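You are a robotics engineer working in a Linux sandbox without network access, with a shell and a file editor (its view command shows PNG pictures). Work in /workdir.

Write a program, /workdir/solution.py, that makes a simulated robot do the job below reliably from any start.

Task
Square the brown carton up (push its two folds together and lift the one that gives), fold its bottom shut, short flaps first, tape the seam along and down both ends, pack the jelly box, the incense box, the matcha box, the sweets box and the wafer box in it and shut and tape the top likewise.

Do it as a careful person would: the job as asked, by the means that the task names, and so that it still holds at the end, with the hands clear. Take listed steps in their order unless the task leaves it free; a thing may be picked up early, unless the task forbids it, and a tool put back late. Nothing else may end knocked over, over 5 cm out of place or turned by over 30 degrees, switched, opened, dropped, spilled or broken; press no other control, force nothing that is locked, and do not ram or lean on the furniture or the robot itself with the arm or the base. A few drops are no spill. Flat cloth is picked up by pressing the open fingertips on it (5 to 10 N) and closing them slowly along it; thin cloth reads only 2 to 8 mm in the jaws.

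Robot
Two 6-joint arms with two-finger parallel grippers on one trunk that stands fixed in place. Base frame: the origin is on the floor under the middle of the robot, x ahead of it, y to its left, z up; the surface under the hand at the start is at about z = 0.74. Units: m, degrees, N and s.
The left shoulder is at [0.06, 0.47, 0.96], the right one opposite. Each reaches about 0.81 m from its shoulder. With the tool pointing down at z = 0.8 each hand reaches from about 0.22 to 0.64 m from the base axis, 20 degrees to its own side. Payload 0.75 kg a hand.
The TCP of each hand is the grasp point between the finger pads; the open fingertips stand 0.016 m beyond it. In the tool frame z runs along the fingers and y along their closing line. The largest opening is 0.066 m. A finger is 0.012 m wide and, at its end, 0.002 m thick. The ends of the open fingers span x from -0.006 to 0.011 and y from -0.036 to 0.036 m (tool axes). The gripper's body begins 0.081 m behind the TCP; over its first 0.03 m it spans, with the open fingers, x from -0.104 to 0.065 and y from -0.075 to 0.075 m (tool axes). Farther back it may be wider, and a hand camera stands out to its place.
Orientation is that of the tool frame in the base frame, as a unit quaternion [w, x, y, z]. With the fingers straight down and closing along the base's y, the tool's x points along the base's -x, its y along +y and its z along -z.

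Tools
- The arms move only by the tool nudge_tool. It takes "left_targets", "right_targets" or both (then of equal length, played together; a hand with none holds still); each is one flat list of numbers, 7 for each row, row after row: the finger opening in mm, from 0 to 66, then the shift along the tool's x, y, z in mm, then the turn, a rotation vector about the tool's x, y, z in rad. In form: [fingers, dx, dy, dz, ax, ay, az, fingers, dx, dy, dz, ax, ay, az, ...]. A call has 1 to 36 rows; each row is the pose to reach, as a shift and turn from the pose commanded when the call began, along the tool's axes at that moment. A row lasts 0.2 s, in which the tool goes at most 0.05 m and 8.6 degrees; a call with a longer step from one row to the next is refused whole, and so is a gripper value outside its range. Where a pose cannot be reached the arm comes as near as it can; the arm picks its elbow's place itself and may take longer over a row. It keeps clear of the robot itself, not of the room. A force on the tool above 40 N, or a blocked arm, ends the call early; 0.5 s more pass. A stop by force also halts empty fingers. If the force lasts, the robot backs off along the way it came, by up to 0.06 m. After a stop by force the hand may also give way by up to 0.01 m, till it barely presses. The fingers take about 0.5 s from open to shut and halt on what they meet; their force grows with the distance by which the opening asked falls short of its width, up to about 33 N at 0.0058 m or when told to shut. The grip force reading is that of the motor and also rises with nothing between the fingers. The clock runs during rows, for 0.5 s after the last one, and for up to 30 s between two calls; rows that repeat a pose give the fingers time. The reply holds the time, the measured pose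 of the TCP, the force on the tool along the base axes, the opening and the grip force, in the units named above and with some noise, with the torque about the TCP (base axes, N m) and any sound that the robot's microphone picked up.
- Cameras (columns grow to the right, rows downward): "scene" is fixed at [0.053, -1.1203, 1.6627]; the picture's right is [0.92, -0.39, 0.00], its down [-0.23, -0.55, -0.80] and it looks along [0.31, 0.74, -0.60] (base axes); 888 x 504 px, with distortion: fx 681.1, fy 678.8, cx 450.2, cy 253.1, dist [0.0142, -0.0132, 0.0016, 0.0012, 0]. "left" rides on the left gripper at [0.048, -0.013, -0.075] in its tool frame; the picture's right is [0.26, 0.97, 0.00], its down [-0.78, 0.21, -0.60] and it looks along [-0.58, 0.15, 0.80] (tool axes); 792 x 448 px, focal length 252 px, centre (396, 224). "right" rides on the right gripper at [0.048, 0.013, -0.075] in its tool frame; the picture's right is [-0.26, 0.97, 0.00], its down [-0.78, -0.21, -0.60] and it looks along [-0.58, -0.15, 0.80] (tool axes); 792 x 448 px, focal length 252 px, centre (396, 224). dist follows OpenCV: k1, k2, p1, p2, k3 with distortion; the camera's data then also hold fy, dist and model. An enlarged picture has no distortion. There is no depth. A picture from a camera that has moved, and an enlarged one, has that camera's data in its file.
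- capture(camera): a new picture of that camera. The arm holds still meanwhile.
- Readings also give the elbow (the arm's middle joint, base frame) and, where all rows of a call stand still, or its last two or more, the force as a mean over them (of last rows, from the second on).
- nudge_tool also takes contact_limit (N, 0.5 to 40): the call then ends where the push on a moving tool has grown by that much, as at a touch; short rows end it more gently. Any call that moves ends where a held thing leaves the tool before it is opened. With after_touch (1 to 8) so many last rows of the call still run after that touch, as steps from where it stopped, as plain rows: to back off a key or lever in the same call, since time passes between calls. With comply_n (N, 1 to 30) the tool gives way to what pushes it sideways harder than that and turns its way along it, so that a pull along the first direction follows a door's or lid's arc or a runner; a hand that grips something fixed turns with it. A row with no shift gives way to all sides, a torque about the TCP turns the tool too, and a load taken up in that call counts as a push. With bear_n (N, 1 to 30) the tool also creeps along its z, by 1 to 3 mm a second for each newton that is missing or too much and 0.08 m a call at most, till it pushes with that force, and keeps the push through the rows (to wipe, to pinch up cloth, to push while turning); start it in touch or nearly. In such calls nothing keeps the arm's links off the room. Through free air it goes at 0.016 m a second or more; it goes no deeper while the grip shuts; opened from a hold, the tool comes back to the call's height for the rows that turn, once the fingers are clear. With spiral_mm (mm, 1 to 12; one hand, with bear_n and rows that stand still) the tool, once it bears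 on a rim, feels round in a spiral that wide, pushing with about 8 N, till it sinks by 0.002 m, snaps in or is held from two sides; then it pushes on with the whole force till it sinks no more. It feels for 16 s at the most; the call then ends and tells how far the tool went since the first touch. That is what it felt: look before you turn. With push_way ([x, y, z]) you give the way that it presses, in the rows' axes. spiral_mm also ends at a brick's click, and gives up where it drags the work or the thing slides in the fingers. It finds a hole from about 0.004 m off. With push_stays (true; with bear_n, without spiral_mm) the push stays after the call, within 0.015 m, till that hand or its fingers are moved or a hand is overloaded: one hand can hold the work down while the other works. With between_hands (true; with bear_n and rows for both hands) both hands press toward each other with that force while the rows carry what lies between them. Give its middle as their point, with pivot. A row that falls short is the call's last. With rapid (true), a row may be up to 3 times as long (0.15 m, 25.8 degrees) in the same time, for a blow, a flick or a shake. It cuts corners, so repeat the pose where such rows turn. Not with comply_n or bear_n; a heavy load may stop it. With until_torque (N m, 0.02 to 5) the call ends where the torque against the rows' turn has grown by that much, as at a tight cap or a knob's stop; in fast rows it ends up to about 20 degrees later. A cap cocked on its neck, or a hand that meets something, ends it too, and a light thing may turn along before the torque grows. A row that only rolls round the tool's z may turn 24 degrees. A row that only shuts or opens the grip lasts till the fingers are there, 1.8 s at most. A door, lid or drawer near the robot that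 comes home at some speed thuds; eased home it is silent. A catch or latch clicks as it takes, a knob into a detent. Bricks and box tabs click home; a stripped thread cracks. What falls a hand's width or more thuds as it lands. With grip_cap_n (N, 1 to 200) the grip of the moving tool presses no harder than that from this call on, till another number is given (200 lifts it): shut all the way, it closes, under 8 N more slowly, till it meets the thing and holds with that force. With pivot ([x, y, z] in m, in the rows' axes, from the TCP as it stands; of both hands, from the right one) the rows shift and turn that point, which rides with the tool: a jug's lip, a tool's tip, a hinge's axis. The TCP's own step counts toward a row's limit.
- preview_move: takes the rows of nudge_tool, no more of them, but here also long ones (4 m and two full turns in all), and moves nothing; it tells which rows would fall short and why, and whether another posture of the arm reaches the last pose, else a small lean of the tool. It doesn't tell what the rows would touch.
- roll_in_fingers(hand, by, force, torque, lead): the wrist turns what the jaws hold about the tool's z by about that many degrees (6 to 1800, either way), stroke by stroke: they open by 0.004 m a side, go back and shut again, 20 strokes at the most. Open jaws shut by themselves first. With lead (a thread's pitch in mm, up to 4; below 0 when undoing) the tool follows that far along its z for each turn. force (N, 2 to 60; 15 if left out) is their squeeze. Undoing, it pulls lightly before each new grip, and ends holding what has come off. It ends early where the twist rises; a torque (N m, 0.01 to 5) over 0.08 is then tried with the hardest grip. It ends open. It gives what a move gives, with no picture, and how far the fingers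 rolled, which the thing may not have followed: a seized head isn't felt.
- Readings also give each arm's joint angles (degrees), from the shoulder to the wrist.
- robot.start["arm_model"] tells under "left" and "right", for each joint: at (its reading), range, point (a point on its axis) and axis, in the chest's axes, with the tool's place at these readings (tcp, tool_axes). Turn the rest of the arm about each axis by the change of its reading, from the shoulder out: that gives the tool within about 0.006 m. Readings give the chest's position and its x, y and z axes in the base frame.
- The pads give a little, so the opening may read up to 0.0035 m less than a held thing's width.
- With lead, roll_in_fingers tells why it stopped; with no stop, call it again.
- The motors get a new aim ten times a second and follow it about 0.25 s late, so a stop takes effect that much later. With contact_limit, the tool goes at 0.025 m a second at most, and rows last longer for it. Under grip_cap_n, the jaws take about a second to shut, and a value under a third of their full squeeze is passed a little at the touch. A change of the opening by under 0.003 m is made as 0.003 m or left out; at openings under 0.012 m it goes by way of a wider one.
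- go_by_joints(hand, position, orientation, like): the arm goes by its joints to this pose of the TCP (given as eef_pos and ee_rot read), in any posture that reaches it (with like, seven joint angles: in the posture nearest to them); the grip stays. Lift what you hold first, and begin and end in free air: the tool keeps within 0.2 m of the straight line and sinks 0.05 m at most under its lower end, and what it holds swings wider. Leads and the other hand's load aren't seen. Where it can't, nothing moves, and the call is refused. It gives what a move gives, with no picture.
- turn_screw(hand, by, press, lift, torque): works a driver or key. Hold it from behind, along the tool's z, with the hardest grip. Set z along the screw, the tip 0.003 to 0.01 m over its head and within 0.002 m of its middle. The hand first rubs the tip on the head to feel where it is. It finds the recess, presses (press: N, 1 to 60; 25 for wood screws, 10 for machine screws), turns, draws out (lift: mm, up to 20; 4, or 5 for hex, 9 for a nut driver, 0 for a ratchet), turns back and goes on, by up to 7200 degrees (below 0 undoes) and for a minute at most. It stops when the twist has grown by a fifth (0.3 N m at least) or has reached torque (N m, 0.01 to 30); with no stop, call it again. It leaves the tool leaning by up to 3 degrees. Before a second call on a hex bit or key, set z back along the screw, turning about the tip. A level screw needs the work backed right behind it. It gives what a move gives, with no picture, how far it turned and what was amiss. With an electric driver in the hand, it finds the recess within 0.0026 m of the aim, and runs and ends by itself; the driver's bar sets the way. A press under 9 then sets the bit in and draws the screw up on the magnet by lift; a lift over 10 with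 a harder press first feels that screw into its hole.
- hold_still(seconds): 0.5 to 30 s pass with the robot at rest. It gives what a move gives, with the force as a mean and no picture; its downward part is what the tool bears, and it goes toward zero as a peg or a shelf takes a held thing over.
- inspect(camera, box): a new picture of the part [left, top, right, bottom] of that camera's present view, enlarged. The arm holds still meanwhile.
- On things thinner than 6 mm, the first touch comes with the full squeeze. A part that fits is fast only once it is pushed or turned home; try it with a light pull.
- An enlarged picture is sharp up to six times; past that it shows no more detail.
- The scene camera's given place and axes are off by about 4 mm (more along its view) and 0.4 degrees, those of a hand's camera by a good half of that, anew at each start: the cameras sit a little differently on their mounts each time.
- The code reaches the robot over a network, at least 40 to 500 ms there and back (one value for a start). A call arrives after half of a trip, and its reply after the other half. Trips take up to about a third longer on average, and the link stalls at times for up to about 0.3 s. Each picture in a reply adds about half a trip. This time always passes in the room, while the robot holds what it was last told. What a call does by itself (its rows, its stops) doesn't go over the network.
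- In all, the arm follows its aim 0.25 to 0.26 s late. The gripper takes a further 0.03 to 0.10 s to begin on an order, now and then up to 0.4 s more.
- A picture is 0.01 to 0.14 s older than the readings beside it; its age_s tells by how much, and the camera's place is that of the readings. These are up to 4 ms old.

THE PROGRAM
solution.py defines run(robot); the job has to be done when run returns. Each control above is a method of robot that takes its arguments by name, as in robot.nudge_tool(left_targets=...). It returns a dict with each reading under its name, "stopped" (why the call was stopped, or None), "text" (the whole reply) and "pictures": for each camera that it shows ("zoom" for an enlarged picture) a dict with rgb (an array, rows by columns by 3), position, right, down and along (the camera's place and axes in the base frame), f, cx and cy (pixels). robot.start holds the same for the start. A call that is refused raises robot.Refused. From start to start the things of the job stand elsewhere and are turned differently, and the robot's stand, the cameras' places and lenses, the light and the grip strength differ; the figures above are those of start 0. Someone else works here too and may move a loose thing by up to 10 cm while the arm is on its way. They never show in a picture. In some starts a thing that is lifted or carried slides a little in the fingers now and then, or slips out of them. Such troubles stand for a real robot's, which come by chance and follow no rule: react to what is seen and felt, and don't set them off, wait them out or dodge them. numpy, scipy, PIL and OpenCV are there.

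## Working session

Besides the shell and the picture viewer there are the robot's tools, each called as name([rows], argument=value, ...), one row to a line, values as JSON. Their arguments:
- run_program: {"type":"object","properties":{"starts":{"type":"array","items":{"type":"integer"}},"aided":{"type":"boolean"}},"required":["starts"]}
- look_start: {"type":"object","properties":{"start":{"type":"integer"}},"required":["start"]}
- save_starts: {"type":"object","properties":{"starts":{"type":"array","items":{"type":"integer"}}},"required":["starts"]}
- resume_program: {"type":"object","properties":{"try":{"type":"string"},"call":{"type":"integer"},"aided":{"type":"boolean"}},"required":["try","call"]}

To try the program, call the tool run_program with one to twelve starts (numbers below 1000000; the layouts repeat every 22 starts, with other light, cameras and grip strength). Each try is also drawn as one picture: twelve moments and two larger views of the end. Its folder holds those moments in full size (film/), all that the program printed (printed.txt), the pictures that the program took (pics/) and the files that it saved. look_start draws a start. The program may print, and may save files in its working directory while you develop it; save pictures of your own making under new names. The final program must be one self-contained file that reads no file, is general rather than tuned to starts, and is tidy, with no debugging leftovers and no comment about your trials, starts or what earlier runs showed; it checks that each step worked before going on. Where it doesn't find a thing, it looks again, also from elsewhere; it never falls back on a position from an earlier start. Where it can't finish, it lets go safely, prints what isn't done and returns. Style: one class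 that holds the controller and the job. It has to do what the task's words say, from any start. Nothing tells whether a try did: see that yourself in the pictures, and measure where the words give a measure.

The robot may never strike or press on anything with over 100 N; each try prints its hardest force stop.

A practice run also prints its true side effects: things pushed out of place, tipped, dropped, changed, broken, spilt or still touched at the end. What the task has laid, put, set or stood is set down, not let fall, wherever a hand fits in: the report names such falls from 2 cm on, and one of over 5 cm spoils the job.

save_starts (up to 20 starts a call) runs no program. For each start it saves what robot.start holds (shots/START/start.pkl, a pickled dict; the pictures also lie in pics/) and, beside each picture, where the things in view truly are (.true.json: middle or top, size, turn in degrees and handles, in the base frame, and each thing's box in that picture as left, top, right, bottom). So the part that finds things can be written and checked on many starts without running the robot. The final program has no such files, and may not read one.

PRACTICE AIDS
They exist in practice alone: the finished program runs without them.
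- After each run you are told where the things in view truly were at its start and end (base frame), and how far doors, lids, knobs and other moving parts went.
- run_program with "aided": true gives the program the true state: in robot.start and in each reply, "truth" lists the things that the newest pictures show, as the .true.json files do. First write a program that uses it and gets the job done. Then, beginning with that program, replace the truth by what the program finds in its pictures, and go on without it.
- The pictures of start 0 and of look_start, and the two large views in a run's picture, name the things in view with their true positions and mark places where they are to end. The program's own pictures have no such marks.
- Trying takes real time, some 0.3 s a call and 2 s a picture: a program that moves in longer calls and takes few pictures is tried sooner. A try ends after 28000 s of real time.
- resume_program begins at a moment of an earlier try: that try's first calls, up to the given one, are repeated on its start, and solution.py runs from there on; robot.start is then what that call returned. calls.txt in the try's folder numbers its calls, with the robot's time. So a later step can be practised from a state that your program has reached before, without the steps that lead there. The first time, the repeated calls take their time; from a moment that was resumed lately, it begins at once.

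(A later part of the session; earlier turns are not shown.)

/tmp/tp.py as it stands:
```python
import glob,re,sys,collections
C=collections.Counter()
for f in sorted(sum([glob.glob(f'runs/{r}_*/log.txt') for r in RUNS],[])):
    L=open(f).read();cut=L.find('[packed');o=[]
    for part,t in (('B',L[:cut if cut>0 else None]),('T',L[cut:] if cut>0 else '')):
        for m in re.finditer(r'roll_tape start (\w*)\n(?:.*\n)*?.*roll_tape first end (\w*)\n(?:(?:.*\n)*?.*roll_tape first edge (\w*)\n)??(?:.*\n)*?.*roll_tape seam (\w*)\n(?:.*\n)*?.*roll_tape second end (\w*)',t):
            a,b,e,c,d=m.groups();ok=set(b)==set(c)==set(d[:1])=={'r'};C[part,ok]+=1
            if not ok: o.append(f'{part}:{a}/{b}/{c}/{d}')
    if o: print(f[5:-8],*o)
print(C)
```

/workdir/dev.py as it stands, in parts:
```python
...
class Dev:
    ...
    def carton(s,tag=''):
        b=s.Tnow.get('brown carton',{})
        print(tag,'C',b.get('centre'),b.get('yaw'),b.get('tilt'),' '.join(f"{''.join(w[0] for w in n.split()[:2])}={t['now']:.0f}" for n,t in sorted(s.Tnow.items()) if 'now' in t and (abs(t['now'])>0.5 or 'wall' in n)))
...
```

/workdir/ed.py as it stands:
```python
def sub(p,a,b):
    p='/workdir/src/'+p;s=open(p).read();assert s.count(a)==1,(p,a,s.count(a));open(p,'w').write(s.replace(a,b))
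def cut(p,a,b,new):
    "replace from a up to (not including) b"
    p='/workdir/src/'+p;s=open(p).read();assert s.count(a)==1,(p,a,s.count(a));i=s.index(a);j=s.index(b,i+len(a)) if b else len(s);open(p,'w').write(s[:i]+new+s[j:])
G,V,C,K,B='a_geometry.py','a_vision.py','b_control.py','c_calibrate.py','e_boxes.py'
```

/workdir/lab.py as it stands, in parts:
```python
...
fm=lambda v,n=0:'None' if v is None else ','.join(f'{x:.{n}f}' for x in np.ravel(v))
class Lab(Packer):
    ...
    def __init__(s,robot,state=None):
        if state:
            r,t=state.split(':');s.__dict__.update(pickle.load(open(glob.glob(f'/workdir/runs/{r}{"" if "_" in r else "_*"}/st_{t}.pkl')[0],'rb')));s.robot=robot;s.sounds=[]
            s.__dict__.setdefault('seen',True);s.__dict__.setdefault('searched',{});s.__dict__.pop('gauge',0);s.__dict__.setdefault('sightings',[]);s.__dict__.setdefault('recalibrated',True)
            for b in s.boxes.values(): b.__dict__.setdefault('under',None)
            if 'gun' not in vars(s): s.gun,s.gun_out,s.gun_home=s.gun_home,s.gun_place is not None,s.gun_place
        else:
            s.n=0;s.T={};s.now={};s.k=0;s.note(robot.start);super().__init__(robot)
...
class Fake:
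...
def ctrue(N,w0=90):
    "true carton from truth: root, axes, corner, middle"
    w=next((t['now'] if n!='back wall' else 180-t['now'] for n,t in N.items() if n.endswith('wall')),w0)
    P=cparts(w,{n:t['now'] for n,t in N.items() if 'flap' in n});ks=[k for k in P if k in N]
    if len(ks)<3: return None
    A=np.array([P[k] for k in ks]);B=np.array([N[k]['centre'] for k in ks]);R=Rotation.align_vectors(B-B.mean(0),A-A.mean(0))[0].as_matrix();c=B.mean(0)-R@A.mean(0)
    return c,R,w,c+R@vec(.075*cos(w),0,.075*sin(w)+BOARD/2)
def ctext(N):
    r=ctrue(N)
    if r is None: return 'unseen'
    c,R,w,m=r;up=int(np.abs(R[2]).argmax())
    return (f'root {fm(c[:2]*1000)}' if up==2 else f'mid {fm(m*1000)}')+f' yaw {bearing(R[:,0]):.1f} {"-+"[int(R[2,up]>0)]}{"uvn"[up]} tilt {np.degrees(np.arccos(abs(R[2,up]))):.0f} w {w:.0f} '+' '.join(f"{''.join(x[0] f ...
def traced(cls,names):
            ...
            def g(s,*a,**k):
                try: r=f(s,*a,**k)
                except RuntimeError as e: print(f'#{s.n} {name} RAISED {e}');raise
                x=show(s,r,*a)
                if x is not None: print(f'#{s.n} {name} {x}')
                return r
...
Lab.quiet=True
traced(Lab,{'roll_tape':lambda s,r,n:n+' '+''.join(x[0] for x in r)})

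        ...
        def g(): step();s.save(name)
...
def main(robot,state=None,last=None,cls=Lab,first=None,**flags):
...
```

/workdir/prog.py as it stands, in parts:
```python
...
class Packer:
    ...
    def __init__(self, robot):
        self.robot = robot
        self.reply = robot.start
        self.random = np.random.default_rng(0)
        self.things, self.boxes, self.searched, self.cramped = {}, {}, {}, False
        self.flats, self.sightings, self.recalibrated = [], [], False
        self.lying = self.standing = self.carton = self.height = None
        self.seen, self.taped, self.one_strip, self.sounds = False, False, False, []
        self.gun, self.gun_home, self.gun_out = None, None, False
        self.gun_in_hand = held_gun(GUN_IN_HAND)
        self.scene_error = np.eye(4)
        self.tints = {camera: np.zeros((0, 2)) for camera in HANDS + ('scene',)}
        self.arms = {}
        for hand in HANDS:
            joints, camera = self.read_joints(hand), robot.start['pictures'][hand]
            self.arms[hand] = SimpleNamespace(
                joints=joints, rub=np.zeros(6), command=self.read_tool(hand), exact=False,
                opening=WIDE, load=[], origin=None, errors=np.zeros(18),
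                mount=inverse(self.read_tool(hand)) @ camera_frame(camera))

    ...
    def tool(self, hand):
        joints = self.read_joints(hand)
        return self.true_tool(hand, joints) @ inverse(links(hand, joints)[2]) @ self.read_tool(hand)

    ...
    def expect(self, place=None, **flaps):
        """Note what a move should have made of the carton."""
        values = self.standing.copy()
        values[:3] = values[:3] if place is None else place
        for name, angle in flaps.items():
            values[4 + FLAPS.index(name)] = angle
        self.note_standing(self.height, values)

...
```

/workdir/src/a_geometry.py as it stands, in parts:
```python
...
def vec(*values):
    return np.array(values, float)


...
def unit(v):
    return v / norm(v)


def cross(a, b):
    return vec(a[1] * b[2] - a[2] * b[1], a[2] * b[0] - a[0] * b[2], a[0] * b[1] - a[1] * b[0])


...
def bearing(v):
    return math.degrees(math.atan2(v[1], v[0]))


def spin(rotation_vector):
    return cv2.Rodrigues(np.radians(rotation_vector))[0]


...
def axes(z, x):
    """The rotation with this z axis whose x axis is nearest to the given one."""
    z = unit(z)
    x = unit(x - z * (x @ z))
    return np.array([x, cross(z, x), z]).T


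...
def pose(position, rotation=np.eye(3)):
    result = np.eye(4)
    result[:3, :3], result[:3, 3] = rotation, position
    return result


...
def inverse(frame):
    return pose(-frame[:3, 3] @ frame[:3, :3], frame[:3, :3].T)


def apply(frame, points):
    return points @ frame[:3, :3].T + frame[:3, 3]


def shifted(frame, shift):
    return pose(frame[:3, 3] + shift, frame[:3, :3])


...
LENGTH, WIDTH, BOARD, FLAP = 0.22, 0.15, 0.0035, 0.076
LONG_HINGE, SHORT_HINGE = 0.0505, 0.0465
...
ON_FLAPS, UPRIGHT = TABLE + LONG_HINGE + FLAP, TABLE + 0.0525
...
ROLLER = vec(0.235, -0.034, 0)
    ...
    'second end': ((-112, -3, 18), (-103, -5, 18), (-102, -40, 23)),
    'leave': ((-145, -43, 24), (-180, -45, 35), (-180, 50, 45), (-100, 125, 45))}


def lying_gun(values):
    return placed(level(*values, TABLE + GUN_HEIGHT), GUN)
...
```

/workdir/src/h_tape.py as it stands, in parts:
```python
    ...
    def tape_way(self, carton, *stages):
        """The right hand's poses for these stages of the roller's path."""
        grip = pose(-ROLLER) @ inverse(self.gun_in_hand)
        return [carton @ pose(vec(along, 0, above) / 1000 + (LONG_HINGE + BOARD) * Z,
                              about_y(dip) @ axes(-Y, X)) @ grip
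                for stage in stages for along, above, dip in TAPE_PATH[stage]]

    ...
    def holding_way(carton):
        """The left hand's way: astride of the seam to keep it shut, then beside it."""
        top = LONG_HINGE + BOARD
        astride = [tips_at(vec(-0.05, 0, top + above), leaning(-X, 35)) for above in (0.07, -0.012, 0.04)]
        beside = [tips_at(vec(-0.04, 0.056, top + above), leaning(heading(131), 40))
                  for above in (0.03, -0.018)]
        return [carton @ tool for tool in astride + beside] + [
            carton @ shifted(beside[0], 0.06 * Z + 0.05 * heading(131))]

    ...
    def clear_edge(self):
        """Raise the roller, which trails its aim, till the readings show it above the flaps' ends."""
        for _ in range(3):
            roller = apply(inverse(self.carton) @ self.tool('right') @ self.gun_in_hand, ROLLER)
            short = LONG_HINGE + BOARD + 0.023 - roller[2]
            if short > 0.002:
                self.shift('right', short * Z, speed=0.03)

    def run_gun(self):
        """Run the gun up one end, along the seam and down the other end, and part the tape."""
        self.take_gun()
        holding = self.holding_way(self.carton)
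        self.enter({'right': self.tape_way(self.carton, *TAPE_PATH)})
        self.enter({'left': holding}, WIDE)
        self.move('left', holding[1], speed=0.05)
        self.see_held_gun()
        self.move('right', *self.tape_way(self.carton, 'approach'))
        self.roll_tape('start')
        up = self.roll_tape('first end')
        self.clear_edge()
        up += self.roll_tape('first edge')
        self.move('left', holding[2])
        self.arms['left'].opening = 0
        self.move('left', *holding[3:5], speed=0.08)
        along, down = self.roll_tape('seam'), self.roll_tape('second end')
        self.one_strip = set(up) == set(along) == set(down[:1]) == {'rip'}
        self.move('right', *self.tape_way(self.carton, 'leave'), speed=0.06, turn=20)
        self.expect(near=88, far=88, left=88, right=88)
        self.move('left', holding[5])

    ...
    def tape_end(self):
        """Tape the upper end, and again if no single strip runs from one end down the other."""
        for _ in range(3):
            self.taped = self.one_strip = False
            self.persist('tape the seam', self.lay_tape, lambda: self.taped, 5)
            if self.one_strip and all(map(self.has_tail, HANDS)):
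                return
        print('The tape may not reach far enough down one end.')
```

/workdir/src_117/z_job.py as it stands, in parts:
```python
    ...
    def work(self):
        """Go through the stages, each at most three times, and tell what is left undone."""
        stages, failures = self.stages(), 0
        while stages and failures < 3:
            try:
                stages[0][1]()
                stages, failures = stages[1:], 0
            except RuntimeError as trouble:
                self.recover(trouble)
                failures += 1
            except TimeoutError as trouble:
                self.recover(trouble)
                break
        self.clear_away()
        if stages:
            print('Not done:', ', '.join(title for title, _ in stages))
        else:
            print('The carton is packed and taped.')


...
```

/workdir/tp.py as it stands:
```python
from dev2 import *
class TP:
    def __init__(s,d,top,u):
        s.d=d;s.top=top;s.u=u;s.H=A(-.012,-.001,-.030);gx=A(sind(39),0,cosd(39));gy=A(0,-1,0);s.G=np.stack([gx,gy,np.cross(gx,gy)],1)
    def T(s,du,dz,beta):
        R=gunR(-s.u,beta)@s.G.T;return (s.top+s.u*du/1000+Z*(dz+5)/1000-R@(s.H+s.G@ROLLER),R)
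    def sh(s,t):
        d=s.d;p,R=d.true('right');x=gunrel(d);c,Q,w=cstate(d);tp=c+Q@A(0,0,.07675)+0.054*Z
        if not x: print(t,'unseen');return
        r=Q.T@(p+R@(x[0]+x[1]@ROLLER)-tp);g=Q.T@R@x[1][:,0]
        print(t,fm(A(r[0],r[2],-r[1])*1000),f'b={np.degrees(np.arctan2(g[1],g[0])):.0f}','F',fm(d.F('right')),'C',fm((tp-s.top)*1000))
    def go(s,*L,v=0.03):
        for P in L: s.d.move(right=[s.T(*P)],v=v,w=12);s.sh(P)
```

```bash
cd /workdir && cat > /tmp/e.py <<'E'
from ed import *
sub(G,"""    'leave': ((-145, -43, 24), (-180, -45, 35), (-180, 50, 45), (-100, 125, 45))}
""","""    'leave': ((-145, -43, 24), (-180, -45, 35), (-180, 50, 45), (-100, 125, 45))}
# The tape only takes close to the seam, so each further pass aims so many mm beside it.
TAPE_ASIDES = (2, 9, -5, 2, 14, -10)
""")
sub('h_tape.py','''        grip = pose(-ROLLER) @ inverse(self.gun_in_hand)
        return [carton @ pose(vec(along, 0, above) / 1000''','''        grip = pose(-ROLLER) @ inverse(self.gun_in_hand)
        aside = TAPE_ASIDES[self.passes % len(TAPE_ASIDES)]
        return [carton @ pose(vec(along, aside, above) / 1000''')
sub('h_tape.py','''        self.expect(near=88, far=88, left=88, right=88)
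''','''        self.passes += 1
        self.expect(near=88, far=88, left=88, right=88)
''')
sub('h_tape.py','''        for _ in range(3):
            self.taped = self.one_strip = False''','''        self.passes = 0
        while self.passes < len(TAPE_ASIDES):
            self.taped = self.one_strip = False''')
sub('h_tape.py','''        print('The tape may not reach far enough down one end.')''','''        self.undone.append('one strip of tape well down both ends')''')
sub('h_tape.py',"(0.07, -0.012, 0.04)","(0.07, -0.016, 0.04)")
sub(C,'''        self.seen, self.taped, self.one_strip, self.sounds = False, False, False, []
''','''        self.seen, self.taped, self.one_strip, self.passes = False, False, False, 0
        self.sounds, self.undone = [], []
''')
sub('z_job.py','''        if stages:
            print('Not done:', ', '.join(title for title, _ in stages))
''','''        self.undone += [title for title, _ in stages]
        if self.undone:
            print('Not done:', ', '.join(self.undone))
''')
s=open('lab.py').read()
s=s.replace("s.__dict__.setdefault('seen',True);","s.__dict__.setdefault('seen',True);s.__dict__.setdefault('passes',0);s.__dict__.setdefault('undone',[]);")
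s=s.replace("traced(Lab,{'roll_tape':lambda s,r,n:n+' '+''.join(x[0] for x in r)})",'''def rtrue(s):
    "true roller in the true carton's frame, its y by the readings, and the long flaps"
    try:
        N=s.now;g=N['red tape gun'];c,R,w,m=ctrue(N);u=R[:,0]*np.sign(R[:,0]@s.carton[:3,0]);B=inverse(pose(m+(LONG_HINGE+BOARD)*Z,axes(Z,u)))
        H=apply(B,vec(*g['handles'][0]));v=unit(apply(B,vec(*g['centre']))-H);n=unit(cross(v,vec(-v[2],0,v[0])));x=spin(-10*n)@v;P=H+x*ROLLER[0]+cross(n,x)*ROLLER[1]
        E=apply(inverse(shifted(s.carton,(LONG_HINGE+BOARD)*Z))@s.tool('right')@s.gun_in_hand,ROLLER);e='t' if s.height==UPRIGHT else 'b'
        return f"@{fm(P*1000)},{-bearing(x[[0,2]]):.0f} est {fm(E[1:]*1000)} "+' '.join(re.findall(f'[bf]{e}=[0-9]+',ctext(N)))
    except Exception: return ''
traced(Lab,{'roll_tape':lambda s,r,n:n+' '+''.join(x[0] for x in r)+' '+rtrue(s),'clear_edge':lambda s,r:rtrue(s)})''')
open('lab.py','w').write(s)
E
python - < /tmp/e.py; ./build.sh; python lint.py; grep -n "def tape_end" -A10 src/h_tape.py
cat > solution.py <<'E'
import sys;sys.path.insert(0,'/workdir')
from lab import *
def run(robot):
    main(robot,'117_start10:shut2')
E
```

```text
lines 2780 over100 72 over110 []
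227:    def tape_end(self):
228-        """Tape the upper end, and again if no single strip runs from one end down the other."""
229-        self.passes = 0
230-        while self.passes < len(TAPE_ASIDES):
231-            self.taped = self.one_strip = False
232-            self.persist('tape the seam', self.lay_tape, lambda: self.taped, 5)
233-            if self.one_strip and all(map(self.has_tail, HANDS)):
234-                return
235-        self.undone.append('one strip of tape well down both ends')
```

```bash
cd /workdir && cat > /tmp/e.py <<'E'
from ed import *
sub('h_tape.py','''        while self.passes < len(TAPE_ASIDES):
''','''        for _ in TAPE_ASIDES:
''')
E
python - < /tmp/e.py; ./build.sh; python lint.py
```

```text
lines 2780 over100 72 over110 []
```

resume_program(try="117_start10", call=777, aided=true)

```text
start 10: the program ran to its end; ended at 2378 s after 56 calls; force stops 0; side effects: none; picture: runs/120_start10/film.png
truly, at the start (base frame, m): brown carton middle [0.498, -0.151, 0.742], turned -97.0 degrees; jelly box middle [0.378, 0.129, 0.756], turned 178.0 degrees; brown carton inside top [0.454, -0.146, 0.818], turned -97.0 degrees; incense box middle [0.54, 0.037, 0.754], turned -116.0 degrees; matcha box middle [0.683, 0.134, 0.759], turned -73.0 degrees; sweets box middle [0.648, 0.246, 0.756], turned 43.0 degrees; wafer box middle [0.554, 0.133, 0.758], turned 178.0 degrees; brown carton front bottom flap middle [0.41, -0.141, 0.742], turned to 0.0 degrees (shut 90.0, open 0.0); brown carton left bottom flap middle [0.418, -0.106, 0.748], turned to 0.0 degrees (shut 90.0, open 0.0); brown carton back bottom flap middle [0.392, -0.29, 0.751], turned to 0.0 degrees (shut 90.0, open 0.0); brown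 carton left wall middle [0.503, -0.117, 0.748], turned to 2.0 degrees (shut 90.0, open 0.0); brown carton back wall middle [0.481, -0.3, 0.751], turned to 178.0 degrees (shut 90.0, open 0.0); brown carton left top flap middle [0.587, -0.127, 0.748], turned to 0.0 degrees (shut 90.0, open 0.0); brown carton front top flap middle [0.587, -0.162, 0.742], turned to 0.0 degrees (shut 90.0, open 0.0); brown carton back top flap middle [0.569, -0.311, 0.751], turned to 0.0 degrees (shut 90.0, open 0.0)
truly, at the end (base frame, m): brown carton middle [0.338, -0.197, 0.792], turned 141.0 degrees; brown carton front top flap middle [0.362, -0.167, 0.843], turned to 90.0 degrees (shut 90.0, open 0.0); brown carton left top flap middle [0.44, -0.183, 0.839], turned to 90.0 degrees (shut 90.0, open 0.0); brown carton left wall middle [0.471, -0.206, 0.792], turned to 87.6 degrees (shut 90.0, open 0.0); brown carton back top flap middle [0.406, -0.103, 0.843], turned to 90.3 degrees (shut 90.0, open 0.0); brown carton right top flap middle [0.328, -0.088, 0.839], turned to 90.0 degrees (shut 90.0, open 0.0); red tape gun middle [0.623, -0.505, 0.769], turned 2.0 degrees
truly, parts that move: brown carton front bottom flap turns from 90 (shut) to 0 (open) degrees: 0 at the start, 0 to 0 on the way, 0 at the end; brown carton left bottom flap turns from 90 (shut) to 0 (open) degrees: 0 at the start, 0 to 0 on the way, 0 at the end; brown carton back bottom flap turns from 90 (shut) to 0 (open) degrees: 0 at the start, 0 to 0 on the way, 0 at the end; brown carton left wall turns from 90 (shut) to 0 (open) degrees: 2 at the start, 2 to 87.6 on the way, 87.6 at the end; brown carton back wall turns from 90 (shut) to 0 (open) degrees: 178 at the start, 92.4 to 178 on the way, 92.4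 at the end; brown carton left top flap turns from 90 (shut) to 0 (open) degrees: 0 at the start, 0 to 90.1 on the way, 90 at the end; brown carton front top flap turns from 90 (shut) to 0 (open) degrees: 0 at the start, 0 to 90 on the way, 90 at the end; brown carton back top flap turns from 90 (shut) to 0 (open) degrees: 0 at the start, 0 to 90.3 on the way, 90.3 at the end
The carton is packed and taped. | troubles 0 cpu 28
```

```bash
cd /workdir; grep -v '^   !' runs/120_start10/log.txt | cut -c1-120 | head -60
```

```text
#787 true 383,-143,-41,92,53,89,52,89 err -1,1,-0,0,1,1,-1,1 score 150  
#798 see_held_gun H -14,3,-34 th 40.1 a 0.6 o 21.8 est -14,0,-35 39.9
#803 see_held_gun H -12,-0,-32 th 41.0 a 0.6 o 21.8 est -13,0,-33 40.3
#805 roll_tape start rsr @126,-6,-50,76 est -8,-47 bt=90 ft=88
#806 roll_tape first end r @104,-5,11,83 est -3,15 bt=90 ft=89
#807 clear_edge @98,-7,19,84 est -3,22 bt=90 ft=89
#808 roll_tape first edge rrr @45,-2,10,69 est 9,12 bt=90 ft=90
#812 roll_tape seam rrrrrrrr @-162,-5,-16,20 est -1,-13 bt=90 ft=90
#813 roll_tape second end rrsr @-127,-7,-66,28 est -2,-55 bt=90 ft=90
#822 put_gun_back at 532,-524,2 true 530,-526,769,2.0 tilt 0
   low score 72
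#826 true 384,-135,-39,92,90,90,90,90 err 0,0,0,-1,-2,-2,-2,-2 score 72 taped 
#828 has_tail left True
#831 has_tail right True
[done call 831 t=2367]
The carton is packed and taped.
```

```bash
cd /workdir && cp lab_solution.py solution.py && cat solution.py && cp prog.py cand_121.py
```

```text
import sys;sys.path.insert(0,'/workdir')
from lab import *
def run(robot):
    main(robot)
```

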